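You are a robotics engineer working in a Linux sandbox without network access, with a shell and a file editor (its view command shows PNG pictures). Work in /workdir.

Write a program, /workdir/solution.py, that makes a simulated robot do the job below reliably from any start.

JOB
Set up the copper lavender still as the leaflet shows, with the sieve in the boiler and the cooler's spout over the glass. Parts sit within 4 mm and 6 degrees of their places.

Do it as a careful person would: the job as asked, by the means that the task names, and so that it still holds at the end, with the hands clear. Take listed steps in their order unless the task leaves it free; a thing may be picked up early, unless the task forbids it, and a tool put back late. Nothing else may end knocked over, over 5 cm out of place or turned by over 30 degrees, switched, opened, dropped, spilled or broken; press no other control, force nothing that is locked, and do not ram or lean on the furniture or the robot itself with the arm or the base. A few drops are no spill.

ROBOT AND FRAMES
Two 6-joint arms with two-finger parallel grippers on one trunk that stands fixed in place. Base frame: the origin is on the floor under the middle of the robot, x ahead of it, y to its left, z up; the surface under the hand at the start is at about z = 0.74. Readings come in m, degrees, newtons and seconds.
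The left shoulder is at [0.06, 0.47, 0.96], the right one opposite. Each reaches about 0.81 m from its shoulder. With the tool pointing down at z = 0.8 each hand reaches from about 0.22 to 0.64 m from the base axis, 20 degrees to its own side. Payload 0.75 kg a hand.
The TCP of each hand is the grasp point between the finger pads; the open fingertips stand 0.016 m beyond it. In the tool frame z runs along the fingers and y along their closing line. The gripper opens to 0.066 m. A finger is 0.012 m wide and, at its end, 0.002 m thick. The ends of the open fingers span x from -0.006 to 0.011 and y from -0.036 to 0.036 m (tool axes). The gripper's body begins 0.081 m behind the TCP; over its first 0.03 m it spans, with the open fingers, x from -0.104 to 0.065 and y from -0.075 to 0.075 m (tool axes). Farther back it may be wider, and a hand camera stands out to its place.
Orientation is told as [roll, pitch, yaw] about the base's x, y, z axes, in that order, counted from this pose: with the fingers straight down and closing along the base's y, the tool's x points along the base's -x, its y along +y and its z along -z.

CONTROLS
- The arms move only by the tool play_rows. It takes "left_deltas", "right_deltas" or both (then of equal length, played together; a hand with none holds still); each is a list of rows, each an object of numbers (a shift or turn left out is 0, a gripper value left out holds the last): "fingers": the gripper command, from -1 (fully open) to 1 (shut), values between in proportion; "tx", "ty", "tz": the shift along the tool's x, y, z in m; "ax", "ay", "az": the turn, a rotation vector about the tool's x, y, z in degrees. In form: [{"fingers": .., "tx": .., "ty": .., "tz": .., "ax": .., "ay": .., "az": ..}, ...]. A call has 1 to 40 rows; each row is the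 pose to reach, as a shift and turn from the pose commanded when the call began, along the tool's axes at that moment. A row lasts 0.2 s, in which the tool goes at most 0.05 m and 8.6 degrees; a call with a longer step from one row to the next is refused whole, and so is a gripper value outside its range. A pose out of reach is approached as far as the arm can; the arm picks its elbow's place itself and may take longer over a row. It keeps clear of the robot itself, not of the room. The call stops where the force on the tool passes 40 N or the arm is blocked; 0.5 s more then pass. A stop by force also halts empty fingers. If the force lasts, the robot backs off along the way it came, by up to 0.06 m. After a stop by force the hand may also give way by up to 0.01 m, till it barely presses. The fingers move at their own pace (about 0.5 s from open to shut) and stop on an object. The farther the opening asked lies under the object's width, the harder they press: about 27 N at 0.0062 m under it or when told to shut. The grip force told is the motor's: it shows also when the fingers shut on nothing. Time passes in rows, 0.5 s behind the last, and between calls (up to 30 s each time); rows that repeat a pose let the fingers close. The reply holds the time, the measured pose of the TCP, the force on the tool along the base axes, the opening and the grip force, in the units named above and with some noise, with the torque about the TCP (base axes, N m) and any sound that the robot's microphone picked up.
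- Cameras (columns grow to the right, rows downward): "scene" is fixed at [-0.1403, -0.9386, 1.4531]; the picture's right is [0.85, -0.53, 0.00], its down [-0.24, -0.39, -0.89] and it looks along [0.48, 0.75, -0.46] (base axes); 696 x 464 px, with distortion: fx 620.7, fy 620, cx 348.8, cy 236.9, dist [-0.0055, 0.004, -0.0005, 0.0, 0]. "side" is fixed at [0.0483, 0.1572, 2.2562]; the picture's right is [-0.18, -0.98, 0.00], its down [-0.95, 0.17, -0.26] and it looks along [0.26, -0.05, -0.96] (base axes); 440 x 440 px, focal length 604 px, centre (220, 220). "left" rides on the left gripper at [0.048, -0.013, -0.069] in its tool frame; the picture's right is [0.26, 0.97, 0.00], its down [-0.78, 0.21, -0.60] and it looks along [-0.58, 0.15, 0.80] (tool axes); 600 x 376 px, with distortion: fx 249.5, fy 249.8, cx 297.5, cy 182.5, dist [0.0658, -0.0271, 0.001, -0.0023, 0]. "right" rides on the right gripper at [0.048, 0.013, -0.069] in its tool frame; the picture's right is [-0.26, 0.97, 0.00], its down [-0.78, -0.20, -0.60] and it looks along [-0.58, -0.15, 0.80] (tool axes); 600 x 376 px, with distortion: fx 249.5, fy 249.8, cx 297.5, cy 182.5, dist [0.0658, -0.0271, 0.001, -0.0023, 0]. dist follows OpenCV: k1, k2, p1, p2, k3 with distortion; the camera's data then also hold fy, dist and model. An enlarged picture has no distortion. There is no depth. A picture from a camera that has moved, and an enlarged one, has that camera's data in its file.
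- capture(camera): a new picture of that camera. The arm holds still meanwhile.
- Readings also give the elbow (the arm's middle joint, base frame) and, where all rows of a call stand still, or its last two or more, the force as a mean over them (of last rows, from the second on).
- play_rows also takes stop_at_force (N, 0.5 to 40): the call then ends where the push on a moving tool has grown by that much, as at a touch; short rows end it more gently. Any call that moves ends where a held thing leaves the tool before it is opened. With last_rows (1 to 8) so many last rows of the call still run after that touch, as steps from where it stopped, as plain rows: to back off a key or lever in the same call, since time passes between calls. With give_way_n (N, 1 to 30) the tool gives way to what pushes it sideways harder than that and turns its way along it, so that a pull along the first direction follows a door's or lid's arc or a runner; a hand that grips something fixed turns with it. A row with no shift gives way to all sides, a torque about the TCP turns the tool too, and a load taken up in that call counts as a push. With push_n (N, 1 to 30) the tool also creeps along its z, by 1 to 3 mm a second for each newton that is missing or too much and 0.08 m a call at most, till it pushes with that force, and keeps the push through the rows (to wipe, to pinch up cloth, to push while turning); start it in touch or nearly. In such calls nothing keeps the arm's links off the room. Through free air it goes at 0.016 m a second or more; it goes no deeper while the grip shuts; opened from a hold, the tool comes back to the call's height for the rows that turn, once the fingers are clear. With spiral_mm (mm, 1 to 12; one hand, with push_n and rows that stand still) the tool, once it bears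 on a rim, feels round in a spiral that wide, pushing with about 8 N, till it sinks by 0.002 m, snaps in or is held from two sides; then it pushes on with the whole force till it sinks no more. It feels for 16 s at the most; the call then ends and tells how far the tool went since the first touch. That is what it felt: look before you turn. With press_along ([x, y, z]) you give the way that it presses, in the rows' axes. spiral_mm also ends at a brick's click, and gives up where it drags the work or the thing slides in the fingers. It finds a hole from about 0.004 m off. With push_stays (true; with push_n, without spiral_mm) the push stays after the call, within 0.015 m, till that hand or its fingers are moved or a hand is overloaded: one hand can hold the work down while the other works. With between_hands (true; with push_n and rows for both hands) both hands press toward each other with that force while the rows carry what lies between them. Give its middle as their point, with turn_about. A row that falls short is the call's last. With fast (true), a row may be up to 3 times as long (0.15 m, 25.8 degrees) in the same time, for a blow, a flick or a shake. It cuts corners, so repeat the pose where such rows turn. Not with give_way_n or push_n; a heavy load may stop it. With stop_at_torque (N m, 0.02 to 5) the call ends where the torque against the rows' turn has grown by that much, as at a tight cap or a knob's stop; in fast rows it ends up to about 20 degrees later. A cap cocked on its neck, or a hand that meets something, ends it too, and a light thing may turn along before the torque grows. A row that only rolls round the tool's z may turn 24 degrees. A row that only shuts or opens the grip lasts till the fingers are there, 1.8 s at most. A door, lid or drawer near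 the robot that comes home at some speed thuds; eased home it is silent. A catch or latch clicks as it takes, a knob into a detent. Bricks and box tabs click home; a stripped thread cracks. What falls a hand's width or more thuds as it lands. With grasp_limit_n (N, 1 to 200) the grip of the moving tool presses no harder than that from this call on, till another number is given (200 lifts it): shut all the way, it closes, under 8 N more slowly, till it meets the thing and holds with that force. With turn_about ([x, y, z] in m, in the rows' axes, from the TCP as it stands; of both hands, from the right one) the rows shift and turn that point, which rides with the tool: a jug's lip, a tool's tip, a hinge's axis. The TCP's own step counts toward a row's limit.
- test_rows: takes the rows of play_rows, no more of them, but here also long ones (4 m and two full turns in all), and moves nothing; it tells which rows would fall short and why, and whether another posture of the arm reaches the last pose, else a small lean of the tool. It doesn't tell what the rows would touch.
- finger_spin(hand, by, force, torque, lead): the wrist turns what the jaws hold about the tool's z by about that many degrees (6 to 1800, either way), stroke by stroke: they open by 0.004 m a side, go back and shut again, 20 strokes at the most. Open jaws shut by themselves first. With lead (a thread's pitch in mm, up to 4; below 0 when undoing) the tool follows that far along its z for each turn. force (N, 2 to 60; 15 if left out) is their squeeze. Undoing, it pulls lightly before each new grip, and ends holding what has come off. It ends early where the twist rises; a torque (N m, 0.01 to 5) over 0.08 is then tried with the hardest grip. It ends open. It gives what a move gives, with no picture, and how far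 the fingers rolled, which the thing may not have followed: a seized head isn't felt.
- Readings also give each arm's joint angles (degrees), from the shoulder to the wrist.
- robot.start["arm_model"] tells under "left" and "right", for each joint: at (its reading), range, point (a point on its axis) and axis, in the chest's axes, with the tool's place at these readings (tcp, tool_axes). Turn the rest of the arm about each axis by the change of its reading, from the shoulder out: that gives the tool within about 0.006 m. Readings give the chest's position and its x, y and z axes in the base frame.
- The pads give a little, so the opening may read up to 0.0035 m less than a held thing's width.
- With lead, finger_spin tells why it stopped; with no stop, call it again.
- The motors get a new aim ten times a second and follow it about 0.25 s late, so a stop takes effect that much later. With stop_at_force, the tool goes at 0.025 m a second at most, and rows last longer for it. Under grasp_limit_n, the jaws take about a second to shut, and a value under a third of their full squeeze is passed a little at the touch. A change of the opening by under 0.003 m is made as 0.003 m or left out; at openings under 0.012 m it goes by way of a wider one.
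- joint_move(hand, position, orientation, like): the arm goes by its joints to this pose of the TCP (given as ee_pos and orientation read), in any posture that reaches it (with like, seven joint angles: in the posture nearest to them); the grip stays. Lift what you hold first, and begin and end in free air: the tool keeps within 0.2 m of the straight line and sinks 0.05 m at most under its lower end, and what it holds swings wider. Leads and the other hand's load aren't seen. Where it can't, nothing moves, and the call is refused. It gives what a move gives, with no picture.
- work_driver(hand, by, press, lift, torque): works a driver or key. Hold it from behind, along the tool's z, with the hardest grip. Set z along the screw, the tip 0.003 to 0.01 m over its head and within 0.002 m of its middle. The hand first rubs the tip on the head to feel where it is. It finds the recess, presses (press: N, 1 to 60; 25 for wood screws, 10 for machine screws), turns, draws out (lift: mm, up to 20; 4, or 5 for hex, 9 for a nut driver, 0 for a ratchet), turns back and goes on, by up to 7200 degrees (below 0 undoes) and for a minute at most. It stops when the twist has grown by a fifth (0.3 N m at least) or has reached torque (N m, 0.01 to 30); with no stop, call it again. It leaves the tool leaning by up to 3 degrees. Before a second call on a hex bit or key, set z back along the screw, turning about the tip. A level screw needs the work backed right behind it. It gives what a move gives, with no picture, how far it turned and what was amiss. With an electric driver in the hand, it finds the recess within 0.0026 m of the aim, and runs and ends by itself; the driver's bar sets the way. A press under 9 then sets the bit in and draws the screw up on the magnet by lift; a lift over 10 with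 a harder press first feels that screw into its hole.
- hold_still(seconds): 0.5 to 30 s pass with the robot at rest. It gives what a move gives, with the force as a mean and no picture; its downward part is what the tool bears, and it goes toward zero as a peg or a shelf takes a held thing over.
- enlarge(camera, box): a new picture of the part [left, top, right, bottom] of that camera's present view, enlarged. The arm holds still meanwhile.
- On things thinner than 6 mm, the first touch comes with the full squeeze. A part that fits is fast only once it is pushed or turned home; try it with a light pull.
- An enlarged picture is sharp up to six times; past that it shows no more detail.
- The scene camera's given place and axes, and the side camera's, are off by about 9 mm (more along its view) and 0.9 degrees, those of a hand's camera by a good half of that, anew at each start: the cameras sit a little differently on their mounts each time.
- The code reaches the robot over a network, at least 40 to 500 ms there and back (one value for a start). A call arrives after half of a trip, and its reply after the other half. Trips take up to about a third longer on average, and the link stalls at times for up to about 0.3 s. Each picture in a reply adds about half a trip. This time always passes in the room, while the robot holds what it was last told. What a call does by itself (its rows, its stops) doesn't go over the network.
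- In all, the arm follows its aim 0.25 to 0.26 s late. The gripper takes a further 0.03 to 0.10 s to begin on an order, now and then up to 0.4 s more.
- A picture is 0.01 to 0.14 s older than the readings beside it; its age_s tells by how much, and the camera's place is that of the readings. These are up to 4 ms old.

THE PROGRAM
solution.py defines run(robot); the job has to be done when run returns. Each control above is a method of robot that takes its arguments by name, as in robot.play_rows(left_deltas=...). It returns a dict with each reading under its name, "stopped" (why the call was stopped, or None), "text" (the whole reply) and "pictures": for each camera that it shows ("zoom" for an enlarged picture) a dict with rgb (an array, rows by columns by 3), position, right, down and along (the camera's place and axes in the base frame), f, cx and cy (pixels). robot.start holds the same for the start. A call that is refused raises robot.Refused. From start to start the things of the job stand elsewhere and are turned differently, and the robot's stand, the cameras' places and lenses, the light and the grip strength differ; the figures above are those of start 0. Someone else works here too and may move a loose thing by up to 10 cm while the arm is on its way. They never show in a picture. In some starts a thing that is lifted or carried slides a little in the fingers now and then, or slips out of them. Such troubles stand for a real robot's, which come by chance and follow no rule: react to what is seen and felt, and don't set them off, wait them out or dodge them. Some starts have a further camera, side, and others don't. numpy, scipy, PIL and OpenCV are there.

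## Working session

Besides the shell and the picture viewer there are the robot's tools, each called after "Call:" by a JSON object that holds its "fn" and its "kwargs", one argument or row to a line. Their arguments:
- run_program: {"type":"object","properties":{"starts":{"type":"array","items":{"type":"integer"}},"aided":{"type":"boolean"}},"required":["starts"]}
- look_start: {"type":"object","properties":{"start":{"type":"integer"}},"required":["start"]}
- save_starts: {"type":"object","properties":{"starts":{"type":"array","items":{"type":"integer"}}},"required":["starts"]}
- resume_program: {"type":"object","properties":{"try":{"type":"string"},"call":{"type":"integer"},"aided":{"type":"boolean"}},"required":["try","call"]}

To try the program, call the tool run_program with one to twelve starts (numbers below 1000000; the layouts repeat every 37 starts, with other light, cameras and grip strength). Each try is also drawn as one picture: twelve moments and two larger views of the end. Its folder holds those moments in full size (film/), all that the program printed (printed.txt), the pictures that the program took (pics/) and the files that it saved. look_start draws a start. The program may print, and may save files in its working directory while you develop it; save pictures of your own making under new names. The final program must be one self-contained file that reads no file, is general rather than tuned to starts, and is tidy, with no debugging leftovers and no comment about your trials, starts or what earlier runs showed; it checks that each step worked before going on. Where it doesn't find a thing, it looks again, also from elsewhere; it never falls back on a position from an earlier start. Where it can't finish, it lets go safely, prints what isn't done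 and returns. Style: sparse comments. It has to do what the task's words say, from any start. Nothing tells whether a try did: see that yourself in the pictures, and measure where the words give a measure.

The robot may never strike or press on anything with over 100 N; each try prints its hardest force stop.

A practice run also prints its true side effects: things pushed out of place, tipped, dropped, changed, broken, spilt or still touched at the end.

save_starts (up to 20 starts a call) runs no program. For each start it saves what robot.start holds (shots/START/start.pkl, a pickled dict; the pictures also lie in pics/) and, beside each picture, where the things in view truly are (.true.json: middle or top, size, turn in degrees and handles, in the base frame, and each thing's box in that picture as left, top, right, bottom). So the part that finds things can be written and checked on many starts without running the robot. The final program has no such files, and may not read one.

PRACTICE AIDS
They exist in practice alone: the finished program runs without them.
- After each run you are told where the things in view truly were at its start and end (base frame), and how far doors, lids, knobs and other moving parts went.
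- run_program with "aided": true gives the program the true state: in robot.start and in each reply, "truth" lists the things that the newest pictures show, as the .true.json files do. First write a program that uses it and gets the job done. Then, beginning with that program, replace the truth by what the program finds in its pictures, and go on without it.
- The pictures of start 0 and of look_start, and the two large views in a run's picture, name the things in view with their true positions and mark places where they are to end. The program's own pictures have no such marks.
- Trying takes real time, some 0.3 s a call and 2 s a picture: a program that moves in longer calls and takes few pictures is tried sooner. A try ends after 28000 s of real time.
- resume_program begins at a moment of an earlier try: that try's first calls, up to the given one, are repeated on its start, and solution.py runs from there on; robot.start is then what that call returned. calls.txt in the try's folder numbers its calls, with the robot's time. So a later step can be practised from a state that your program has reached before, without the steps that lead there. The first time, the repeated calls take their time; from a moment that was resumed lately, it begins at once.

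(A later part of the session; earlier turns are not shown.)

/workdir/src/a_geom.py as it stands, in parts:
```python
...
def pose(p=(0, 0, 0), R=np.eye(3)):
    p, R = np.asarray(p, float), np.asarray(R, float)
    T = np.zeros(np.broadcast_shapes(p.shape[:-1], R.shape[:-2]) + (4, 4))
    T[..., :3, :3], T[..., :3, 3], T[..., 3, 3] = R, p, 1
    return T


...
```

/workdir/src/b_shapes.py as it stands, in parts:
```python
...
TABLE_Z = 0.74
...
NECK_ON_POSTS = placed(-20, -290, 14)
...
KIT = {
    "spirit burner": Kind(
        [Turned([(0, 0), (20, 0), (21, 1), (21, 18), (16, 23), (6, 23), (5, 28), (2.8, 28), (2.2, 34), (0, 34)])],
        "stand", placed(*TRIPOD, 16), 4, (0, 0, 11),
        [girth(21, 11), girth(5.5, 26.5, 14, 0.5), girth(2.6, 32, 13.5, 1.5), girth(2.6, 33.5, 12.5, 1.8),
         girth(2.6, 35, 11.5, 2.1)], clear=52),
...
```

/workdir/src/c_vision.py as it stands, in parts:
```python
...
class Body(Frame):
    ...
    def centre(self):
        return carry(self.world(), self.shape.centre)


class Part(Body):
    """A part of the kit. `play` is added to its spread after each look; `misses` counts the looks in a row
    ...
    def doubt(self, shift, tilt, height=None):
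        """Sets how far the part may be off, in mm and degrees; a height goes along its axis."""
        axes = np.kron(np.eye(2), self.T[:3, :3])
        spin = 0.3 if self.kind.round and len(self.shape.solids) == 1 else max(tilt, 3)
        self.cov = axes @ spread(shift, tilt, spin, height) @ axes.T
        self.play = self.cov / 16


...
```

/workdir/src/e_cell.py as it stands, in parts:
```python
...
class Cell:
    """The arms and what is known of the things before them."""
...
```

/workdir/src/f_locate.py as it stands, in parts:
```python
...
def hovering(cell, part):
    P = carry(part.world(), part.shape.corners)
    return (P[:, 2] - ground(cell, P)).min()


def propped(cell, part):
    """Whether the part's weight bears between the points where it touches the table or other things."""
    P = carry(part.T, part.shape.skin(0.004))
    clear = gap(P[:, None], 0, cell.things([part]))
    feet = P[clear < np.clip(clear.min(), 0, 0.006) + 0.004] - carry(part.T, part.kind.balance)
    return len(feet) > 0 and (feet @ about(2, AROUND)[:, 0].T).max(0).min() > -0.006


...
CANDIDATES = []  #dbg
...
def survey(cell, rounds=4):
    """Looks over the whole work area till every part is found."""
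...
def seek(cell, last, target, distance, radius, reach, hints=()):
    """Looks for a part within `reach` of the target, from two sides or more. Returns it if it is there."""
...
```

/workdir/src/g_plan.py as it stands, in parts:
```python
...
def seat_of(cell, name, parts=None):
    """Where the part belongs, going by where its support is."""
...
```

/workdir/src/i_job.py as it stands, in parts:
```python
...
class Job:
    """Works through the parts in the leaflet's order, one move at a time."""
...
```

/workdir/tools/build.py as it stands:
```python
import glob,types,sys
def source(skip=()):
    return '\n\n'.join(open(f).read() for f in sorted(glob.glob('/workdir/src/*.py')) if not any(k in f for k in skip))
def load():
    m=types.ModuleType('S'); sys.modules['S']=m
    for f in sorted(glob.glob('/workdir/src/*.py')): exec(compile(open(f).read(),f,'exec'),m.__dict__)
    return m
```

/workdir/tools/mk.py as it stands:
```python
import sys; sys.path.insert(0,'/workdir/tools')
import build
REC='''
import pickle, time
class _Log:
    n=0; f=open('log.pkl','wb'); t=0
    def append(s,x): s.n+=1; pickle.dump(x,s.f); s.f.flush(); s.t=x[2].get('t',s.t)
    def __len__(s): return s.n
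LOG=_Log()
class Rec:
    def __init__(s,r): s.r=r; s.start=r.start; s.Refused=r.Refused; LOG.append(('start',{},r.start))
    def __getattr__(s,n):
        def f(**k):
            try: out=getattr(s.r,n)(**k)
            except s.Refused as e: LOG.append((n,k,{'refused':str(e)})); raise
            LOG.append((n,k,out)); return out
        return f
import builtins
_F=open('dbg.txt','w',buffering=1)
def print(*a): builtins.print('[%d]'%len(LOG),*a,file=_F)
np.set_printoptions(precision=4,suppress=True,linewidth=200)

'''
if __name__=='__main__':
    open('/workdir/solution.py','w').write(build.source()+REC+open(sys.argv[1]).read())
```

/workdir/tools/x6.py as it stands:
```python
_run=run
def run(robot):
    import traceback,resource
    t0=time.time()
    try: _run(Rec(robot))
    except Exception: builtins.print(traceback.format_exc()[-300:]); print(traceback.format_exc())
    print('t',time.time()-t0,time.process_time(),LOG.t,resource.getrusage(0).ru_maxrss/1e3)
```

Call:
{"fn": "run_program", "kwargs": {
  "starts": [432]
}}

```text
start 432: the program ran to its end; ended at 760 s after 494 calls; force stops 0; side effects: none; picture: runs/030_start432/film.png
truly, at the start (base frame, m): spirit burner middle [0.441, 0.168, 0.769], turned -36.0 degrees; boiler middle [0.636, 0.297, 0.784], turned -54.0 degrees; sieve middle [0.416, 0.022, 0.769], turned 169.0 degrees; column middle [0.543, 0.161, 0.775], turned -96.0 degrees; onion head middle [0.527, 0.316, 0.782], turned 82.0 degrees; cooler middle [0.665, -0.223, 0.788], turned -177.0 degrees; cooling coil middle [0.541, -0.416, 0.761], turned 1.0 degrees; swan neck middle [0.597, -0.31, 0.802], turned 180.0 degrees; thermometer middle [0.457, -0.162, 0.765], turned -95.0 degrees; collecting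 glass middle [0.403, -0.076, 0.776], turned -43.0 degrees; still stand middle [0.56, -0.02, 0.795], turned -90.0 degrees; lavender still board middle [0.55, -0.02, 0.772], turned -90.0 degrees
truly, at the end (base frame, m): spirit burner middle [0.579, 0.044, 0.785], turned -17.0 degrees; boiler middle [0.579, 0.044, 0.846], turned -77.0 degrees; sieve middle [0.578, 0.045, 0.881], turned 159.0 degrees; column middle [0.579, 0.045, 0.893], turned -104.0 degrees; onion head middle [0.579, 0.045, 0.938], turned 88.0 degrees; cooler middle [0.566, -0.091, 0.868], turned -87.0 degrees; cooling coil middle [0.58, -0.091, 0.883], turned 174.0 degrees; swan neck middle [0.58, -0.023, 0.966], turned -89.0 degrees; thermometer middle [0.58, 0.015, 1.013], turned -46.0 degrees; collecting glass middle [0.522, -0.09, 0.792], turned -58.0 degrees
truly, parts that move: brown carton front top flap turns from 90 (shut) to 0 (open) degrees: 0 at the start, 0 to 0 on the way, 0 at the end; brown carton back top flap turns from 90 (shut) to 0 (open) degrees: 0 at the start, 0 to 0 on the way, 0 at the end; brown carton left top flap turns from 90 (shut) to 0 (open) degrees: 0 at the start, 0 to 0 on the way, 0 at the end
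```

```bash
cd /workdir; cat src/g_plan.py; grep -n "class Part" -A28 src/*.py | cut -d- -f3- 
```

```text
# ---------------------------------------------------------------- choosing grips

SET_DOWN_COST, ROLL_COST, DEAD_END_COST = 6.0, 0.25, 40.0
DROPS = [0.0, 0.003, 0.006, 0.009, 0.012, 0.015, 0.019]


def wide_for(width):
    return np.minimum(FULL_OPENING, width + 0.028)


class Grips:
    """Ways to hold a part, as tool poses in its frame. The grips of one row differ only by a turn about
    the axis of a round part, so it can be picked by one of them and put down by another."""

    def __init__(self, rows):
        self.G, self.width, self.cost = map(np.array, zip(*rows))


def hand_room(shape, G, opening, back):
    balls = hand_balls(opening)
    batches = (carry(g, balls[:, :3] - EZ * back) for g in np.array_split(G, len(G) // 300 + 1))
    return np.concatenate([(shape.distance(P.reshape(-1, 3)).reshape(P.shape[:2]) - balls[:, 3]).min(1)
                           for P in batches])


@functools.lru_cache(maxsize=None)
def all_grips(kind):
    tilts, rows = np.arange(-170, 190, 5 if kind.round else 10) * DEG, []
    tilt, heading = grid(tilts, AROUND)
    for radius, middle, axis, reach, cost in kind.grips:
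        width, base = 2 * radius * MM, pose(np.array(middle) * MM, swing(EZ, axis))
        G = base @ pose(R=hand_turn(heading, tilt)) @ pose(-np.array([PAD_X, 0, reach]) * MM)
        G = G.reshape(len(tilts), -1, 4, 4) if kind.round else G[:, None]
        G = G[hand_room(kind.shape, G[:, 0], width + 0.002, 0) > 0]
        room = np.min([hand_room(kind.shape, G[:, 0], wide_for(width), back) for back in (0, 0.012, 0.03, 0.05)], 0)
        rows += [(g, width, cost + 2 * max(0, 1 - r / 0.005)) for g, r in zip(G, room) if r > 0.002]
    return Grips(rows)


def present_grip(arm):
    spins = pose(R=about(2, AROUND if arm.held.kind.round else [0]))
    return Grips([(spins @ inverse(arm.held.T), arm.opening + 0.001, 0.0)])


def tightness(clear):
    return np.where(clear > 0.0012, 5 * np.maximum(0, 1 - clear / 0.012) ** 2, np.inf)


def blindness(cell, arm, T):
    """From 0 to 1, how little of the still the camera shows above the fingers at the tool poses T."""
    still = [cell.stand] + [part for part in cell.parts.values() if part.seated]
    marks = np.concatenate([carry(b.world(), thinned(b.shape.skin(0.01), 0.025)) for b in still])
    Q = carry(inverse(T @ arm.mount.T), marks)
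    x, y = np.moveaxis(Q[..., :2] / np.maximum(Q[..., 2:], 1e-3), -1, 0)
    shown = (np.abs(x) < 1.1) & (y > -0.68) & (y < -0.25)
    return np.exp(-(shown * (0.2 / norm(Q)) ** 2).sum(1) / 12)


class Stop:
    """A place among the things where a part lies or may be put. It may be let go `drop` above that."""

    def __init__(self, cell, part, T, things, is_seat=False, drop=0.0):
        self.cell, self.kind, self.T, self.things = cell, part.kind, T, things
        self.is_seat, self.drop = is_seat, drop
        self.extra = 500 * drop if is_seat else SET_DOWN_COST
        self.deep = carry(T, part.shape.corners)[:, 2].min() > TABLE_Z + 0.02 or part.kind is NECK
        self.lift = part.kind.clear + 0.015 if self.deep else 0.02
        self.onward, self.known = 0.0, {}

    def costs(self, arm, grips):
        """For each grip, what it costs the arm to pick or put down the part here, and the wrist's roll."""
        if (arm, grips) not in self.known:
            self.known[arm, grips] = [a.reshape(grips.G.shape[:2]) for a in self.work_out(arm, grips)]
        return self.known[arm, grips]

    def work_out(self, arm, grips):
        T = shifted(self.T, EZ * self.drop)
        tool, width = (T @ grips.G).reshape(-1, 4, 4), np.repeat(grips.width, grips.G.shape[1])
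        cost = np.where(tool[:, 2, 2] < 0.15, 0.0, np.inf)
        ways = [(0, 0, 1.0), (0.025, 0, 0.5), (0.055, 0, 0.3), (0, self.lift / 2, 0.5), (0, self.lift, 0.5)]
        joints = np.zeros((len(ways), len(tool), 6))
        for Q, (back, up, weight) in zip(joints, ways):
            live = np.isfinite(cost)
            if live.any():
                Q[live] = arm.joints(shifted(tool[live] @ pose(-EZ * back), EZ * up))
                cost[live] += weight * strain(Q[live]) + 3 * norm(Q[live] - joints[0, live]) ** 2
        for Q, (back, up, weight) in zip(joints, ways):
            opening = width if up else np.minimum(wide_for(width), width + 0.005 + (back / 3 if self.is_seat else 1))
            for w in np.unique(opening):
                live = np.isfinite(cost) & (opening == w)
                if live.any():
                    cost[live] += weight * tightness(arm_gap(arm, Q[live], w, self.things))
        live = np.isfinite(cost)
        if live.any():
            lever = norm((carry(T, self.kind.balance) - carry(tool[live], GRIP_POINT))[:, :2])
            cost[live] += (lever / 0.035) ** 2
            for q in arm.setbacks:
                apart = norm(joints[0, live] - q) / DEG
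                cost[live] += 1.5 * (np.exp(-(apart / 25) ** 2) + np.exp(-(apart / 8) ** 2))
            if self.deep:
                cost[live] += 3 * blindness(self.cell, arm, shifted(tool[live], EZ * self.lift / 2))
        return cost, joints[0, :, 5]

    def least(self):
        grips = all_grips(self.kind)
        return min((self.costs(arm, grips)[0].min(1) + grips.cost).min() for arm in self.cell.arms)


class Hop:
    """The cheapest way to take a part to the stop `end`, from the stop `start` or else from where it is held.
    `total` counts the way onward too."""

    def __init__(self, arms, grips, start, end):
        self.total, self.start, self.end = np.inf, start, end
        for arm in arms:
            a, roll_a = start.costs(arm, grips) if start else (np.zeros((1, 1)), arm.q[None, 5:])
            b, roll_b = end.costs(arm, grips)
            for row in np.nonzero(np.isfinite(a.min(1) + b.min(1)))[0]:
                total = (np.add.outer(a[row], b[row]) + ROLL_COST * np.subtract.outer(roll_a[row], roll_b[row]) ** 2
                         + grips.cost[row] + end.extra + end.onward)
                i, j = np.unravel_index(total.argmin(), total.shape)
                if total[i, j] < self.total:
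                    self.total, self.arm, self.width = total[i, j], arm, grips.width[row]
                    self.grip, self.tool_at_end = grips.G[row, i], end.T @ grips.G[row, j]


def free_spots(cell, part):
    """Level places, clear of other things, that the arms reach easily."""
    x, y = grid(np.arange(-0.22, 0.13, 0.02), np.arange(-0.5, 0.5, 0.02))
    spots = carry(cell.board.T, np.c_[x, y, 0 * x])
    r = np.abs(part.shape.corners - part.shape.centre).max() + 0.008
    heights = np.array([ground(cell, spots + [dx, dy, 0]) for dx in (-r, r) for dy in (-r, r)])
    spots[:, 2] = heights[0]
    spots = spots[(np.ptp(heights, axis=0) == 0) & ~over_stand(cell, spots)]
    posts = [carry(cell.board.T, s.at) for s in BOARD.solids[1:]]
    marks = np.concatenate([carry(b.world(), b.shape.skin(0.01)) for b in cell.things([part, cell.board])] + [posts])
    room = cKDTree(marks[:, :2]).query(spots[:, :2])[0] - r
    reach = np.array([norm((spots - arm.shoulder)[:, :2]) for arm in cell.arms])
    chosen = []
    for wish in (np.abs(reach[0] - 0.45), np.abs(reach[1] - 0.45), reach.max(0) - 0.5):
        cost = 8 * wish + 2 * norm(spots - part.centre()) + 25 * np.maximum(0.07 - room, 0) + 100 * (room < 0.02)
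        for _ in range(2):
            chosen.append(spots[cost.argmin()])
            cost[norm(spots - chosen[-1]) < 0.08] += 10
    return thinned(np.array(chosen), 0.03)


def set_downs(cell, part, attitude):
    """Poses in which the part can be put down on the way, turned by `attitude` and any yaw."""
    upright = attitude[2, 2] == 1
    if part.kind is NECK and upright:
        return [cell.board.T @ NECK_ON_POSTS]
    turns = about(2, np.arange(0, 360, 360 if upright and part.kind.round else 60) * DEG) @ attitude
    return resting(cell, part.shape, free_spots(cell, part), turns)


def seat_of(cell, name, parts=None):
    """Where the part belongs, going by where its support is."""
    kind, parts = KIT[name], parts or cell.parts
    if kind is not NECK:
        support = cell.stand if kind.on == "stand" else parts[kind.on]
        return pose(carry(support.world(), kind.seat[:3, 3]), cell.stand.T[:3, :3] @ kind.seat[:3, :3])
    a = carry(parts["cooling coil"].world(), np.array([0, 0, 82.3]) * MM)
    b = carry(parts["onion head"].world(), np.array([0, 0, 48.2]) * MM)
    R = about(2, math.atan2(b[1] - a[1], b[0] - a[0]))
    return pose((a + b) / 2 - R @ np.array([67.5, 0, 19]) * MM, R)


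def at_its_turn(cell, part):
    """The part's seat, and the obstacles, as they will be once the parts before it are in place."""
    before = {}
    for name in list(KIT)[:list(KIT).index(part.name)]:
        before[name] = Part(name, seat_of(cell, name, before))
    rest = [b for b in cell.obstacles([part]) if b.name not in before]
    return seat_of(cell, part.name, before), rest + list(before.values())


def pick_cost(cell, part, T, things):
    return Stop(cell, part, T, things).least()


def hemmed_in(cell, part):
    """Whether the growing still will make a loose part much harder to pick."""
    if norm((part.centre() - cell.stand.centre())[:2]) > 0.22:
        return False
    later = pick_cost(cell, part, part.T, at_its_turn(cell, part)[1])
    return later > 5 and later > pick_cost(cell, part, part.T, cell.obstacles([part])) + 3


def plan_twist(cell, part):
    """A hop that turns the part in its seat without lifting it."""
    things = cell.obstacles([part])
    stops = [Stop(cell, part, T, things, True) for T in (part.T, pose(part.T[:3, 3], seat_of(cell, part.name)[:3, :3]))]
    for stop in stops:
        stop.lift = 0
    return Hop(cell.arms, all_grips(part.kind), *stops)


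def plan(cell, part, aside=False, distrust=0.0):
    """The first hop of the cheapest way to bring the part to its seat, set down on the way if need be.
    With `aside` it is to be set down in any case, where it can be fetched from at its turn.
    `distrust` is added to the cost of going straight to the seat."""
    now, every = cell.obstacles([part]), all_grips(part.kind)
    seat, things = at_its_turn(cell, part) if aside else (seat_of(cell, part.name), now)
    held = cell.busy.held is part
    here = None if held else Stop(cell, part, part.T, now)
    arms, grips = ([cell.busy], present_grip(cell.busy)) if held else (cell.arms, every)
    stops = [Stop(cell, part, seat, things, True, drop) for drop in DROPS[:None if part.kind is BURNER else 1]]
    hops = [] if aside else [Hop(arms, grips, here, stop) for stop in stops]
    for hop in hops:
        hop.total += distrust
    least = min([stop.least() + stop.extra for stop in stops] + [DEAD_END_COST])
    if least == DEAD_END_COST and not held:
        raise Trouble(f"the place of the {part.name} is out of reach")
    upside_down, lying = part.world()[2, 2] < -0.3, not held and abs(part.T[2, 2]) < 0.3
    options = [(np.eye(3), 0, least + SET_DOWN_COST)]
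    options += [(about(0, side * math.pi / 2), 0, least + 2 * SET_DOWN_COST if upside_down else DEAD_END_COST)
                for side in ((1,) if part.kind.round else (1, -1))]
    options += [(part.world()[:3, :3], 0, least + 1.5 * SET_DOWN_COST if lying else 1e3)]
    if held:
        options += [(swing(cell.busy.tool.T[:3, 2], -EZ) @ part.world()[:3, :3], drop, 1e3) for drop in DROPS[1::2]]
    for attitude, drop, worth_it in options:
        if min([hop.total for hop in hops] + [np.inf]) > worth_it:
            further = [Stop(cell, part, T, now + [b for b in things if aside and b not in now], drop=drop)
                       for T in set_downs(cell, part, attitude)]
            for stop in further:
                stop.onward = min([Hop(cell.arms, every, stop, s).total for s in stops] + [DEAD_END_COST])
                if held or stop.onward < DEAD_END_COST or attitude[2, 2] == 1:
                    hops.append(Hop(arms, grips, here, stop))
            stops += further
    best = min(hops, key=lambda hop: hop.total, default=None)
    if best is None or not np.isfinite(best.total):
        raise NoGrip(f"no grip brings the {part.name} to its place")
    tilt = lambda T: "%.0f%s" % (angle(T[:3, 2], -EZ) / DEG, "u" if T[2, 0] < 0 else "o")  #dbg
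    print("plan", part.name, "held" * held, best.arm.name, "seat" if best.end.is_seat else "set down %s tilt %.0f" % (best.end.T[:3, 3].round(2), angle(best.end.T[:3, 2], EZ) / DEG), "cost %.1f" % best.total, "width %.0f" % (best.width / MM), "tilts", tilt(part.world() @ best.grip), tilt(best.tool_at_end), "drop", best.end.drop, (best.arm.joints(part.world() @ best.grip) / DEG).round()[[2, 5]], (best.arm.joints(best.tool_at_end) / DEG).round()[[2, 5]])  #dbg
    return best
src/c_vision.py:40:class Part(Body):
    """A part of the kit. `play` is added to its spread after each look; `misses` counts the looks in a row
    that should have shown it and did not; `plain` tells whether the pictures left no doubt how it is turned."""

    def __init__(self, name, T):
        super().__init__(name, KIT[name].shape, T)
        self.kind, self.seated, self.misses, self.plain = KIT[name], False, 0, True
        self.doubt(3, 7)

    def doubt(self, shift, tilt, height=None):
        """Sets how far the part may be off, in mm and degrees; a height goes along its axis."""
        axes = np.kron(np.eye(2), self.T[:3, :3])
        spin = 0.3 if self.kind.round and len(self.shape.solids) == 1 else max(tilt, 3)
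        self.cov = axes @ spread(shift, tilt, spin, height) @ axes.T
        self.play = self.cov / 16


def camera_pose(pic):
    R = np.stack([pic["right"], pic["down"], pic["along"]], 1)
    return pose(pic["position"], Rotation.from_matrix(R).as_matrix())


class View:
    """One picture, taken by the camera at `frame`."""

    def __init__(self, pic, frame):
        self.frame, self.rgb = frame, np.asarray(pic["rgb"])
        self.f = np.array([pic["f"], pic.get("fy", pic["f"])])
        self.c = np.array([pic["cx"], pic["cy"]]) - PIXEL_ORIGIN
```

```bash
cd /workdir/tools; cat > /tmp/x432.py <<'E'
_start=Cell.start
def start(self):
    _start(self)
    for n in list(KIT)[:8]:
        p=Part(n,seat_of(self,n)); p.seated=True; p.doubt(1,1); self.parts[n]=p
    self.parts['thermometer']=Part('thermometer',pose([0.457+self.stand.T[0,3]-.56,-0.162+self.stand.T[1,3]+.02,0.752]))
    self.parts['swan neck']=Part('swan neck',self.board.T@NECK_ON_POSTS)
Cell.start=start
E
cat x6.py >> /tmp/x432.py; python mk.py /tmp/x432.py
```

```text
(no output)
```

Call:
{"fn": "resume_program", "kwargs": {
  "try": "029_start432",
  "call": 538
}}

```text
start 432: the program ran to its end; ended at 840 s after 0 calls; force stops 0; side effects: none; picture: runs/031_start432/film.png
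truly, at the start (base frame, m): spirit burner middle [0.441, 0.168, 0.769], turned -36.0 degrees; boiler middle [0.636, 0.297, 0.784], turned -54.0 degrees; sieve middle [0.416, 0.022, 0.769], turned 169.0 degrees; column middle [0.543, 0.161, 0.775], turned -96.0 degrees; onion head middle [0.527, 0.316, 0.782], turned 82.0 degrees; cooler middle [0.665, -0.223, 0.788], turned -177.0 degrees; cooling coil middle [0.541, -0.416, 0.761], turned 1.0 degrees; swan neck middle [0.597, -0.31, 0.802], turned 180.0 degrees; thermometer middle [0.457, -0.162, 0.765], turned -95.0 degrees; collecting glass middle [0.403, -0.076, 0.776], turned -43.0 degrees; still stand middle [0.56, -0.02, 0.795], turned -90.0 degrees; lavender still board middle [0.55, -0.02, 0.772], turned -90.0 degrees
truly, at the end (base frame, m): spirit burner middle [0.578, 0.044, 0.785], turned -60.0 degrees; boiler middle [0.578, 0.045, 0.846], turned -71.0 degrees; sieve middle [0.579, 0.044, 0.881], turned -159.0 degrees; column middle [0.578, 0.044, 0.893], turned -168.0 degrees; onion head middle [0.578, 0.044, 0.938], turned 86.0 degrees; cooler middle [0.566, -0.09, 0.868], turned -89.0 degrees; cooling coil middle [0.58, -0.09, 0.883], turned 176.0 degrees; swan neck middle [0.601, -0.354, 0.762], turned -165.0 degrees; thermometer middle [0.457, -0.162, 0.765], turned -95.0 degrees; collecting glass middle [0.52, -0.089, 0.792], turned -59.0 degrees; still stand middle [0.56, -0.02, 0.795], turned -90.0 degrees; lavender still board middle [0.55, -0.02, 0.772], turned -90.0 degrees; carton leaflet middle [0.826, -0.22, 0.873], turned 90.0 degrees
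truly, parts that move: brown carton front top flap turns from 90 (shut) to 0 (open) degrees: 0 at the start, 0 to 0 on the way, 0 at the end; brown carton back top flap turns from 90 (shut) to 0 (open) degrees: 0 at the start, 0 to 0 on the way, 0 at the end; brown carton left top flap turns from 90 (shut) to 0 (open) degrees: 0 at the start, 0 to 0 on the way, 0 at the end
    ~~~^^^^^^^^^^^^^^^^
  File "solution.py", line 1015, in __init__
    self.told_mount = inverse(shifted(self.command, self.shoulder)) @ camera_pose(start["pictures"][name])
                                                                                  ~~~~~~~~~~~~~~~~~^^^^^^
KeyError: 'right'
```

```bash
cd /workdir/tools; cat >> /tmp/x432.py <<'E'
_run2=run
def run(robot):
    a=robot.capture(camera='left'); b=robot.capture(camera='right')
    st=dict(robot.start); st.update(b); st['pictures']={**a['pictures'],**b['pictures']}
    class R:
        start=st; Refused=robot.Refused
        def __getattr__(s,n): return getattr(robot,n)
    _run2(R())
E
python mk.py /tmp/x432.py; sed -n '/^class Arm/,/def picture/p' ../src/d_arm.py | head -60
```

```text
class Arm:
    """One arm. Its readings are some degrees off, so a model of their errors is learnt from its camera:
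    joint offsets, give under weight, the shoulder's place, the tool's, and a part that drifts as it moves."""

    DRIFT = np.r_[[0.7 * MM] * 3, [0.2 * DEG] * 3]
    ERRORS = np.r_[np.array([3.5, 1.5, 1.5, 3.5, 3.5, 3.5]) * DEG, np.array([0, 0.15, 0.25, 0.7, 0.7, 0.7]) * DEG,
                   np.array([40, 40, 7]) * MM, np.array([0.5, 0.5, 0.5]) * DEG,
                   np.array([2.5, 2.5, 2.5]) * MM, np.array([0.5, 0.5, 0.5]) * DEG, DRIFT]

    def __init__(self, robot, name):
        self.robot, self.name, self.side = robot, name, 1 if name == "left" else -1
        start = robot.start
        self.shoulder = np.array(start["chest position"]) + start["arm_model"][name]["point"][1]
        self.x, self.P = np.zeros(len(self.ERRORS)), np.diag(self.ERRORS ** 2)
        self.push = {1: np.zeros(6), -1: np.zeros(6)}
        self.command = self.reading(start)
        self.q, self.held, self.held_width = joints_for(self.command), None, 0
        self.told_mount = inverse(shifted(self.command, self.shoulder)) @ camera_pose(start["pictures"][name])
        self.mount, self.mount_support = Frame(self.told_mount.copy()), 0.0
        self.aim_opening, self.adrift, self.setbacks = FULL_OPENING, False, []
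        self.take(start)

    def reading(self, reply):
        R = Rotation.from_euler("xyz", reply[self.name + "_orientation"], degrees=True).as_matrix()
        return pose(reply[self.name + "_ee_pos"] - self.shoulder, R @ FINGERS_DOWN)

    def take(self, reply):
        self.opening = reply[self.name + "_gripper_width"]
        self.squeeze = reply[self.name + "_grasp_force"]  #dbg
        self.moved_to(joints_for(self.reading(reply)))

    def moved_to(self, q):
        kept = math.exp(-0.02 - norm(q - self.q) / (25 * DEG))
        decay = np.r_[np.ones(24), [kept] * 6]
        self.x, self.P = self.x * decay, self.P * np.outer(decay, decay)
        self.P[24:, 24:] += np.diag(self.DRIFT ** 2 * (1 - kept ** 2))
        self.q = q
        self.renew()

    def renew(self):
        T = self.place(self.q)
        near = self.place(self.q, self.x + 1e-6 * np.eye(len(self.x)))
        self.slopes = np.c_[near[:, :3, 3] - T[:3, 3], turn_of(near[:, :3, :3] @ T[:3, :3].T)].T / 1e-6
        self.tool = Frame(T, cov=self.slopes @ self.P @ self.slopes.T)
        if self.held:
            self.held.parent = self.tool

    def learn(self, seen):
        """Takes in the tool's pose and spread as fitted to a picture."""
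        before = self.x
        self.renew()
        for _ in range(3):
            gain = self.P @ self.slopes.T @ np.linalg.inv(self.tool.cov)
            self.x = before + gain @ (difference(seen.T, self.tool.T) + self.slopes @ (self.x - before))
            rest = np.eye(len(before)) - gain @ self.slopes
            self.renew()
        self.P = rest @ self.P @ rest.T + gain @ (seen.cov + spread(0.3, 0.08)) @ gain.T
        self.renew()

    def place(self, q, x=None):
```

Call:
{"fn": "resume_program", "kwargs": {
  "try": "029_start432",
  "call": 538
}}

```text
start 432: the program ran to its end; ended at 1051 s after 130 calls; force stops 0; side effects: none; picture: runs/032_start432/film.png
truly, at the start (base frame, m): spirit burner middle [0.441, 0.168, 0.769], turned -36.0 degrees; boiler middle [0.636, 0.297, 0.784], turned -54.0 degrees; sieve middle [0.416, 0.022, 0.769], turned 169.0 degrees; column middle [0.543, 0.161, 0.775], turned -96.0 degrees; onion head middle [0.527, 0.316, 0.782], turned 82.0 degrees; cooler middle [0.665, -0.223, 0.788], turned -177.0 degrees; cooling coil middle [0.541, -0.416, 0.761], turned 1.0 degrees; swan neck middle [0.597, -0.31, 0.802], turned 180.0 degrees; thermometer middle [0.457, -0.162, 0.765], turned -95.0 degrees; collecting glass middle [0.403, -0.076, 0.776], turned -43.0 degrees; still stand middle [0.56, -0.02, 0.795], turned -90.0 degrees; lavender still board middle [0.55, -0.02, 0.772], turned -90.0 degrees
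truly, at the end (base frame, m): spirit burner middle [0.578, 0.044, 0.785], turned -60.0 degrees; boiler middle [0.578, 0.045, 0.846], turned -71.0 degrees; column middle [0.578, 0.044, 0.893], turned -168.0 degrees; onion head middle [0.578, 0.044, 0.938], turned 86.0 degrees; cooler middle [0.566, -0.09, 0.868], turned -89.0 degrees; cooling coil middle [0.579, -0.09, 0.883], turned 176.0 degrees; swan neck middle [0.578, -0.023, 0.966], turned -91.0 degrees; thermometer middle [0.579, 0.014, 1.013], turned -45.0 degrees; collecting glass middle [0.52, -0.089, 0.792], turned -59.0 degrees
truly, parts that move: brown carton left top flap turns from 90 (shut) to 0 (open) degrees: 0 at the start, 0 to 0 on the way, 0 at the end; brown carton front top flap turns from 90 (shut) to 0 (open) degrees: 0 at the start, 0 to 0 on the way, 0 at the end; brown carton back top flap turns from 90 (shut) to 0 (open) degrees: 0 at the start, 0 to 0 on the way, 0 at the end
```

```bash
cd /workdir; grep -v observe runs/032_start432/dbg.txt | cut -c1-220 | head -60
```

```text
[10] right mount [ 4.68 -4.08 -2.34  0.17  0.55 -0.58] 0.6461408584895786
[11] right stand [ 0.56  -0.03   0.744] [0.24 0.21 0.14]
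[12] support 0.29047269059098957
[14] right stand [ 0.572 -0.021  0.758] [0.26 0.21 0.17]
[15] support 0.31191573383700577
[23] left mount [ 1.04 -2.85  0.89 -0.14  0.16 -0.29] 0.6419922116207994
[24] left stand [ 0.562 -0.031  0.766] [0.23 0.16 0.15]
[25] support 0.2705144519311867
[27] left stand [ 0.557 -0.033  0.752] [0.19 0.18 0.18]
[28] support 0.2867019570342183
[30] left stand [ 0.552 -0.031  0.744] [0.23 0.21 0.2 ]
[31] support 0.35550443907815027
[38] found swan neck 0.36 [ 0.628 -0.351  0.762] tilt 112 [ 0.3 -0.9 -0.4] 
[38] ===== swan neck  903.0
[38] plan swan neck  right seat cost 17.7 width 13 tilts 28o 90u drop 0.0 [61. 57.] [ 62. 115.]
[51] closed swan neck 0.0125 21.1 [ 0.9  0.8 -0.  -0.1  0.1 -0.2]
[60] witness [ 0.2  6.9  7.4 -0.1 -1.5  1.6] | board 0.69/394 | stand 0.56/286 | spirit b 0.06/1 | collecti 0.53/165 | boiler 0.45/82 | sieve 0.00/0 | column 0.41/127 | onion he 0.53/250 | cooler 0.51/195 | cooling  0.34
[60] the swan neck has shifted in the fingers
[61] plan swan neck held right seat cost 5.0 width 13 tilts 91u 89u drop 0.0 [ 63. 115.] [ 69. 124.]
[66] witness [ 0.2 -0.   0.3  0.  -0.  -0. ] | board 0.66/442 | stand 0.56/266 | spirit b 0.01/1 | collecti 0.49/164 | boiler 0.45/81 | sieve 0.00/0 | column 0.38/115 | onion he 0.50/244 | cooler 0.51/201 | cooling  0.31
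[71] witness [ 0.1 -0.1 -0.   0.  -0.  -0. ] | board 0.65/418 | stand 0.57/279 | spirit b 0.01/1 | collecti 0.50/166 | boiler 0.45/81 | sieve 0.00/0 | column 0.38/119 | onion he 0.51/238 | cooler 0.53/166 | cooling  0.32
[76] witness [ 0.3 -0.1  0.1  0.   0.  -0. ] | board 0.69/351 | stand 0.59/337 | spirit b 0.06/1 | collecti 0.50/172 | boiler 0.47/90 | sieve 0.00/0 | column 0.38/144 | onion he 0.47/222 | cooler 0.53/167 | cooling  0.20
[76] down swan neck 0.0 [-1.7 -0.3 -0.   0.2  0.4 -0.9]
[76] let go swan neck [-1.7 -0.3 -0.   0.2  0.4 -0.9]
[83] witness [ 0.1 -0.1  0.   0.  -0.  -0. ] | board 0.65/447 | stand 0.58/337 | spirit b 0.20/1 | collecti 0.53/172 | boiler 0.48/89 | sieve 0.00/0 | column 0.41/143 | onion he 0.50/218 | cooler 0.55/174 | cooling  0.28
[83] misfit swan neck [-0.2 -0.1 -0.1  0.3  0.  -0.8] True
[90] found thermometer 0.45 [ 0.475 -0.168  0.765] tilt 0 [ 0. -0.  1.] 
[90] ===== thermometer  986.3
[90] plan thermometer  right seat cost 2.2 width 30 tilts 60u 60u drop 0.0 [ 97. 136.] [55. 35.]
[101] closed thermometer 0.0285 19.6 [ 0.1  0.3  0.5 -0.2 -0.   0.1]
[113] down thermometer 0.0 [-0.8 -0.7  0.7  0.2 -0.2 -0.3]
[113] let go thermometer [-0.8 -0.7  0.7  0.2 -0.2 -0.3]
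[118] misfit thermometer [ 0.8 -0.2  0.2  0.1 -0.2  0. ] True
[128] misfit spirit burner [-0.3 -0.  -0.1 -0.   0.2  0. ] True
[128] misfit collecting glass [-0.3  0.6 -0.4 -0.5 -1.5  0. ] True
[128] misfit boiler [-0.4  0.1 -0.7  0.5  1.   0. ] True
[128] misfit sieve [0.1 0.  0.7 0.  0.  0. ] True
[128] misfit column [ 0.4 -0.4  0.8 -1.1 -0.8  0. ] True
[128] misfit onion head [ 0.  -0.4  0.1 -0.8 -0.6  0. ] True
[128] misfit cooler [ 0.9 -0.3  0.4 -0.2 -0.1  0.8] True
[128] misfit cooling coil [-1.1 -0.1 -1.5 -0.1  1.1  0. ] True
[128] misfit swan neck [-0.3 -0.1  0.4  0.   0.2 -0.8] True
[128] misfit thermometer [ 1.  -0.   0.4  0.5 -0.1  0. ] True
[129] The still is set up.
[129] t 292.0194582939148 34.268414209 1051.1 369.244
```

```bash
cd /workdir/tools; cat /tmp/x432.py > /tmp/x432b.py; cat >> /tmp/x432b.py <<'E'
def assemble(self):
    cell=self.cell; cell.start()
    true=None
    last=cell.parts.pop('swan neck')
    def rep(tag,part):
        c=sorted([f for C in CANDIDATES for f in C],key=lambda f:-f[0])[:4]; CANDIDATES.clear()
        print('RES',tag,part is not None,*['| %.2f %s %s prop %d hov %.3f'%(w,p.centre().round(3),p.T[:3,2].round(1),propped(cell,p),hovering(cell,p)) for w,p in c])
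    for k in range(4):
        rep('close',seek(cell,last,last.centre(),0.27,last.shape.radius+0.028,0.025,[last.T]))
        rep('wide',seek(cell,last,np.r_[last.centre()[:2],TABLE_Z+0.03],0.4,0.17,0.16))
    for k in range(2):
        try: survey(cell,1)
        except Trouble as e: print(e)
        rep('survey',cell.parts.pop('swan neck',None))
    return True
Job.assemble=assemble
E
python mk.py /tmp/x432b.py; sed -n '/^class Edges/,$p' ../src/c_vision.py
```

```text
class Edges:
    """The edge points that a body should show in a view, and the picture's edges near each."""

    def __init__(self, view, body, others, reach, spacing=3.0):
        self.view, self.body = view, body
        W, eye = body.world(), view.eye()
        rows, first = [], 0
        for k, s in enumerate(body.shape.solids):
            if s.drawn:
                P, D, N, rim, ok = s.outline(carry(inverse(W), eye))
                rows.append(np.c_[P, D, N, rim, first + np.arange(len(P)), np.full(len(P), k)][ok])
                first += len(P)
        rows = np.concatenate(rows)
        P, D, N = carry(W, rows[:, :3]), rows[:, 3:6] @ W[:3, :3].T, rows[:, 6:9] @ W[:3, :3].T
        uv = view.project(P)
        t = view.project(P + 1e-4 * D) - uv
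        keep = np.nonzero(view.inside(uv) & (norm(np.cross(D, unit(P - eye))) > 0.15))[0]
        if len(keep):
            lifted = P[keep] + 0.3 * MM * N[keep] + 1.2 * MM * unit(eye - P[keep])
            keep = keep[~view.hidden(lifted, [body] + [b for b in others if b is not body])]
        if len(keep):
            keep = keep[np.argsort(-rows[keep, 9], kind="stable")]
            cells = np.floor(uv[keep] / spacing).astype(int) @ [1, 4096]
            keep = keep[np.unique(cells, return_index=True)[1]]
        self.P, self.uv, self.rim = P[keep], uv[keep], rows[keep, 9] > 0
        self.index, self.solid = rows[keep, 10].astype(int), rows[keep, 11].astype(int)
        self.count = len(keep)
        if not self.count:
            return
        n = unit(t[keep])[:, ::-1] * [1, -1]
        G = np.stack([((view.project(self.P + 1e-5 * e) - self.uv) * n).sum(1) / 1e-5 for e in np.eye(3)], 1)
        sign = np.where((G * N[keep]).sum(1) < 0, -1.0, 1.0)[:, None]
        self.n, self.G = n * sign, G * sign
        self.blur = np.hypot(1, 0.2 * MM * norm(G))[:, None]
        self.read(reach)

    def read(self, reach):
        steps = np.arange(-int(reach) - 1, int(reach) + 2)
        at = self.uv[:, None] + steps[:, None] * self.n[:, None]
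        J = self.view.sample(self.view.tensor, at)
        nx, ny = self.n[:, :1], self.n[:, 1:]
        across = np.maximum(J[..., 0] * nx * nx + 2 * J[..., 1] * nx * ny + J[..., 2] * ny * ny, 0)
        g = np.sqrt(across)
        a, b, c = g[:, :-2], g[:, 1:-1], g[:, 2:]
        aligned = (across / (J[..., 0] + J[..., 2] + 1.0))[:, 1:-1] ** 6
        peak = (b > a) & (b >= c) & self.view.inside(at[:, 1:-1], 1)
        bend = np.maximum(2 * b - a - c, 1e-6)
        self.strength = np.where(peak, aligned * b * b / (b * b + 50) * bend / (bend + 0.6), 0)
        self.offset = steps[1:-1] + np.where(peak, 0.5 * (c - a) / bend, 0)

    def slopes(self, free):
        mine, cameras = self.body.chain(), self.view.frame.chain()
        return np.concatenate([((f in mine) - (f in cameras)) * f.slopes(self.P, self.G) for f in free], 1)

    def support(self, width=0.9):
        """For each point, how clear an edge lies on it (0 to 1)."""
        if not self.count:
            return np.zeros(0)
        return (self.strength * np.exp(-0.5 * (self.offset / self.blur / width) ** 2)).max(1)


def stacked_cov(free):
    C = np.zeros((6 * len(free), 6 * len(free)))
    for k, f in enumerate(free):
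        C[6 * k:6 * k + 6, 6 * k:6 * k + 6] = (f.cov + f.cov.T) / 2 + 1e-11 * np.eye(6)
    return C


def search(J, strength, weight, L, start, rng):
    """The likeliest nudge within the prior (L L') by repeated sampling; J gives pixels per nudge."""
    reach = strength.shape[1] // 2
    A = J @ L
    scale = np.linalg.svd(A, compute_uv=False)[0] / math.sqrt(len(A))
    rows = np.arange(len(A)) * strength.shape[1]
    H = A.T @ A / len(A)
    z = np.r_[np.zeros((1, len(L))), rng.standard_normal((2500, len(L)))]
    shift = J @ start
    width = float(np.clip(scale / 3, 1.0, 5.0))
    while True:
        k = np.arange(-int(2.5 * width), int(2.5 * width) + 1)
        table = np.zeros_like(strength)
        padded = np.pad(strength, ((0, 0), (k[-1], k[-1])))
        for j in k:
            np.maximum(table, padded[:, k[-1] + j:][:, :table.shape[1]] * math.exp(-0.5 * (j / width) ** 2), out=table)
        table[:, [0, -1]] = 0
        table = (table * weight[:, None]).astype(np.float32).ravel()
        step = np.linalg.cholesky(np.linalg.inv(np.eye(len(L)) * 2 + H * (3 / width ** 2)))
        for _ in range(3):
            at = np.clip(z @ A.T + shift + reach + 0.5, 0, 2 * reach).astype(np.int32) + rows
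            score = table[at].sum(1) * 0.35 - 0.5 * (z * z).sum(1)
            best = z[np.argsort(-score)[:40]]
            z = np.r_[best, np.repeat(best, 20, 0) + rng.standard_normal((800, len(L))) @ step.T]
        if width <= 1.0:
            return start + L @ best[0]
        width = max(1.0, width / 1.8)


def fit(views, bodies, free, others=(), wide=True, rounds=3, keep=True, guess=()):
    """Moves the frames in `free` till the bodies' edges lie on the pictures'. Returns the edges."""
    rng = np.random.default_rng(0)
    prior, C = [f.T.copy() for f in free], stacked_cov(free)
    info, L = np.linalg.inv(C), np.linalg.cholesky(C)
    for f, T in zip(free, guess):
        f.T = T
    scene = list(bodies) + [b for b in others if b not in bodies]
    H = info
    for k in range(rounds + 1):
        edges = [e for v in views for b in bodies if v.faces(b) for e in [Edges(v, b, scene, 4)] if e.count]
        if not edges or k == rounds:
            break
        J = np.concatenate([e.slopes(free) for e in edges])
        back = np.concatenate([difference(T, f.T, f.pivot) for T, f in zip(prior, free)])
        d = np.zeros(len(C))
        weight = np.concatenate([np.where(e.rim, 1.0, 0.7) for e in edges])
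        blur = np.concatenate([e.blur for e in edges])
        if wide and k == 0:
            reach = np.clip(3 * np.percentile(norm(J @ L), 90) + 3, 5, 90)
            for e in edges:
                e.read(reach)
        strength = np.concatenate([e.strength for e in edges])
        offset = np.concatenate([e.offset for e in edges])
        if wide and k == 0:
            pick = rng.permutation(len(J))[:500]
            d = search(J[pick], strength[pick], weight[pick] * len(J) / len(pick), L, back, rng)
        top = np.argsort(-strength * np.exp(-0.5 * ((offset - (J @ d)[:, None]) / 3) ** 2), 1)[:, :3]
        strength, offset = np.take_along_axis(strength, top, 1), np.take_along_axis(offset, top, 1)
        for width in (1.6, 1.3, 1.0, 1.0, 0.8, 0.8) if k < rounds - 1 else (1.0, 0.8, 0.7, 0.7, 0.7):
            p = strength * np.exp(-0.5 * ((offset - (J @ d)[:, None]) / blur / width) ** 2)
            p *= (weight / (p.sum(1) + 0.15))[:, None] / (EDGE_NOISE * blur) ** 2
            H = info + J.T @ (J * p.sum(1)[:, None])
            d = np.linalg.solve(H, info @ back + J.T @ (p * offset).sum(1))
        for i, f in enumerate(free):
            f.T = nudged(f.T, d[6 * i:6 * i + 6], f.pivot)
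    if keep:
        C = np.linalg.inv(H)
        for i, f in enumerate(free):
            f.cov = C[6 * i:6 * i + 6, 6 * i:6 * i + 6]
    return edges


def agreement(edges, body=None):
    """The mean edge support of a body's points, and their number."""
    s = [e.support() for e in edges if body is None or e.body is body]
    s = np.concatenate(s) if s else np.zeros(0)
    return (float(s.mean()) if len(s) else 0.0), len(s)
```

Call:
{"fn": "resume_program", "kwargs": {
  "try": "029_start432",
  "call": 538
}}

```text
start 432: the program ran to its end; ended at 1113 s after 133 calls; force stops 0; side effects: none; picture: runs/033_start432/film.png
truly, at the start (base frame, m): spirit burner middle [0.441, 0.168, 0.769], turned -36.0 degrees; boiler middle [0.636, 0.297, 0.784], turned -54.0 degrees; sieve middle [0.416, 0.022, 0.769], turned 169.0 degrees; column middle [0.543, 0.161, 0.775], turned -96.0 degrees; onion head middle [0.527, 0.316, 0.782], turned 82.0 degrees; cooler middle [0.665, -0.223, 0.788], turned -177.0 degrees; cooling coil middle [0.541, -0.416, 0.761], turned 1.0 degrees; swan neck middle [0.597, -0.31, 0.802], turned 180.0 degrees; thermometer middle [0.457, -0.162, 0.765], turned -95.0 degrees; collecting glass middle [0.403, -0.076, 0.776], turned -43.0 degrees; still stand middle [0.56, -0.02, 0.795], turned -90.0 degrees; lavender still board middle [0.55, -0.02, 0.772], turned -90.0 degrees
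truly, at the end (base frame, m): spirit burner middle [0.578, 0.044, 0.785], turned -60.0 degrees; boiler middle [0.578, 0.045, 0.846], turned -71.0 degrees; column middle [0.578, 0.044, 0.893], turned -168.0 degrees; onion head middle [0.578, 0.044, 0.938], turned 86.0 degrees; cooler middle [0.566, -0.09, 0.868], turned -89.0 degrees; cooling coil middle [0.58, -0.09, 0.883], turned 176.0 degrees; swan neck middle [0.601, -0.354, 0.762], turned -165.0 degrees; thermometer middle [0.457, -0.162, 0.765], turned -95.0 degrees; collecting glass middle [0.52, -0.089, 0.792], turned -59.0 degrees
```

```bash
cd /workdir; grep -E "RES|unprop" runs/033_start432/dbg.txt | cut -c1-300
```

```text
[38] RES close False | 0.29 [ 0.622 -0.341  0.757] [ 0.1 -1.  -0.1] prop 1 hov -0.003 | 0.23 [ 0.611 -0.342  0.755] [-0. -1. -0.] prop 1 hov -0.006 | 0.21 [ 0.613 -0.355  0.766] [ 0.2 -0.8 -0.5] prop 1 hov -0.008 | 0.20 [ 0.613 -0.329  0.794] [0.1 0.3 0.9] prop 1 hov 0.001
[44] RES wide True | 0.37 [ 0.616 -0.355  0.761] [ 0.3 -0.9 -0.4] prop 1 hov 0.000 | 0.21 [ 0.616 -0.353  0.77 ] [ 0.  -0.7 -0.7] prop 1 hov -0.005 | 0.19 [ 0.619 -0.347  0.757] [ 0. -1. -0.] prop 1 hov -0.007 | 0.15 [ 0.619 -0.352  0.769] [ 0.1 -0.7 -0.7] prop 1 hov -0.009
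[50] RES close True | 0.40 [ 0.616 -0.353  0.763] [ 0.3 -0.9 -0.4] prop 1 hov 0.002 | 0.26 [ 0.615 -0.341  0.763] [ 0.1 -1.   0. ] prop 1 hov -0.007 | 0.19 [ 0.614 -0.311  0.801] [-0.  -0.1  1. ] prop 1 hov -0.000 | 0.19 [ 0.614 -0.311  0.801] [-0.  -0.1  1. ] prop 1 hov -0.000
[56] RES wide True | 0.35 [ 0.616 -0.355  0.761] [ 0.3 -0.9 -0.4] prop 1 hov 0.000 | 0.35 [ 0.616 -0.355  0.761] [ 0.3 -0.9 -0.4] prop 1 hov 0.000 | 0.35 [ 0.616 -0.355  0.761] [ 0.3 -0.9 -0.4] prop 1 hov 0.000 | 0.08 [ 0.618 -0.355  0.773] [ 0.2 -0.7 -0.7] prop 0 hov -0.006
[62] RES close False | 0.32 [ 0.617 -0.342  0.759] [-0.  -1.  -0.2] prop 1 hov -0.001 | 0.26 [ 0.615 -0.341  0.763] [ 0.1 -1.   0. ] prop 1 hov -0.006 | 0.19 [ 0.613 -0.311  0.8  ] [-0.  -0.2  1. ] prop 1 hov -0.004 | 0.19 [ 0.613 -0.311  0.8  ] [-0.  -0.2  1. ] prop 1 hov -0.004
[68] RES wide True | 0.36 [ 0.616 -0.355  0.761] [ 0.3 -0.9 -0.4] prop 1 hov 0.000 | 0.36 [ 0.616 -0.355  0.761] [ 0.3 -0.9 -0.4] prop 1 hov 0.000 | 0.36 [ 0.616 -0.355  0.761] [ 0.3 -0.9 -0.4] prop 1 hov 0.000 | 0.20 [ 0.611 -0.353  0.761] [ 0.3 -0.7 -0.6] prop 1 hov -0.008
[74] RES close False | 0.30 [ 0.61  -0.355  0.759] [ 0.3 -0.9 -0.4] prop 1 hov -0.003 | 0.25 [ 0.616 -0.342  0.758] [-0.  -1.  -0.1] prop 1 hov -0.003 | 0.22 [ 0.617 -0.341  0.76 ] [ 0.1 -1.  -0. ] prop 1 hov -0.009 | 0.18 [ 0.614 -0.311  0.803] [ 0.  -0.1  1. ] prop 1 hov 0.003
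[80] RES wide True | 0.36 [ 0.616 -0.355  0.761] [ 0.3 -0.9 -0.4] prop 1 hov 0.000 | 0.33 [ 0.615 -0.352  0.763] [ 0.3 -0.9 -0.4] prop 1 hov 0.002 | 0.18 [ 0.616 -0.356  0.765] [ 0.3 -0.6 -0.8] prop 1 hov -0.009 | 0.11 [ 0.616 -0.353  0.769] [ 0.  -0.6 -0.8] prop 1 hov -0.010
[105] unpropped swan neck 0.34 [0.724 0.248 0.782] [ 0.7  0.2 -0.7]
[105] RES survey False | 0.29 [0.72  0.24  0.782] [ 0.6  0.5 -0.7] prop 1 hov 0.007 | 0.18 [0.715 0.227 0.794] [ 0.5 -0.7 -0.5] prop 0 hov 0.002 | 0.14 [0.71  0.25  0.796] [ 0.5 -0.7 -0.5] prop 0 hov 0.006 | 0.13 [0.724 0.248 0.782] [ 0.7  0.2 -0.7] prop 0 hov 0.008
[131] RES survey True | 0.33 [ 0.619 -0.357  0.755] [ 0.3 -0.9 -0.4] prop 1 hov -0.007 | 0.18 [0.725 0.215 0.811] [-0.3  0.9  0.2] prop 0 hov -0.003 | 0.18 [0.723 0.133 0.776] [ 0.8  0.  -0.6] prop 0 hov 0.004 | 0.09 [0.404 0.543 0.787] [ 0. -0.  1.] prop 0 hov -0.003
```

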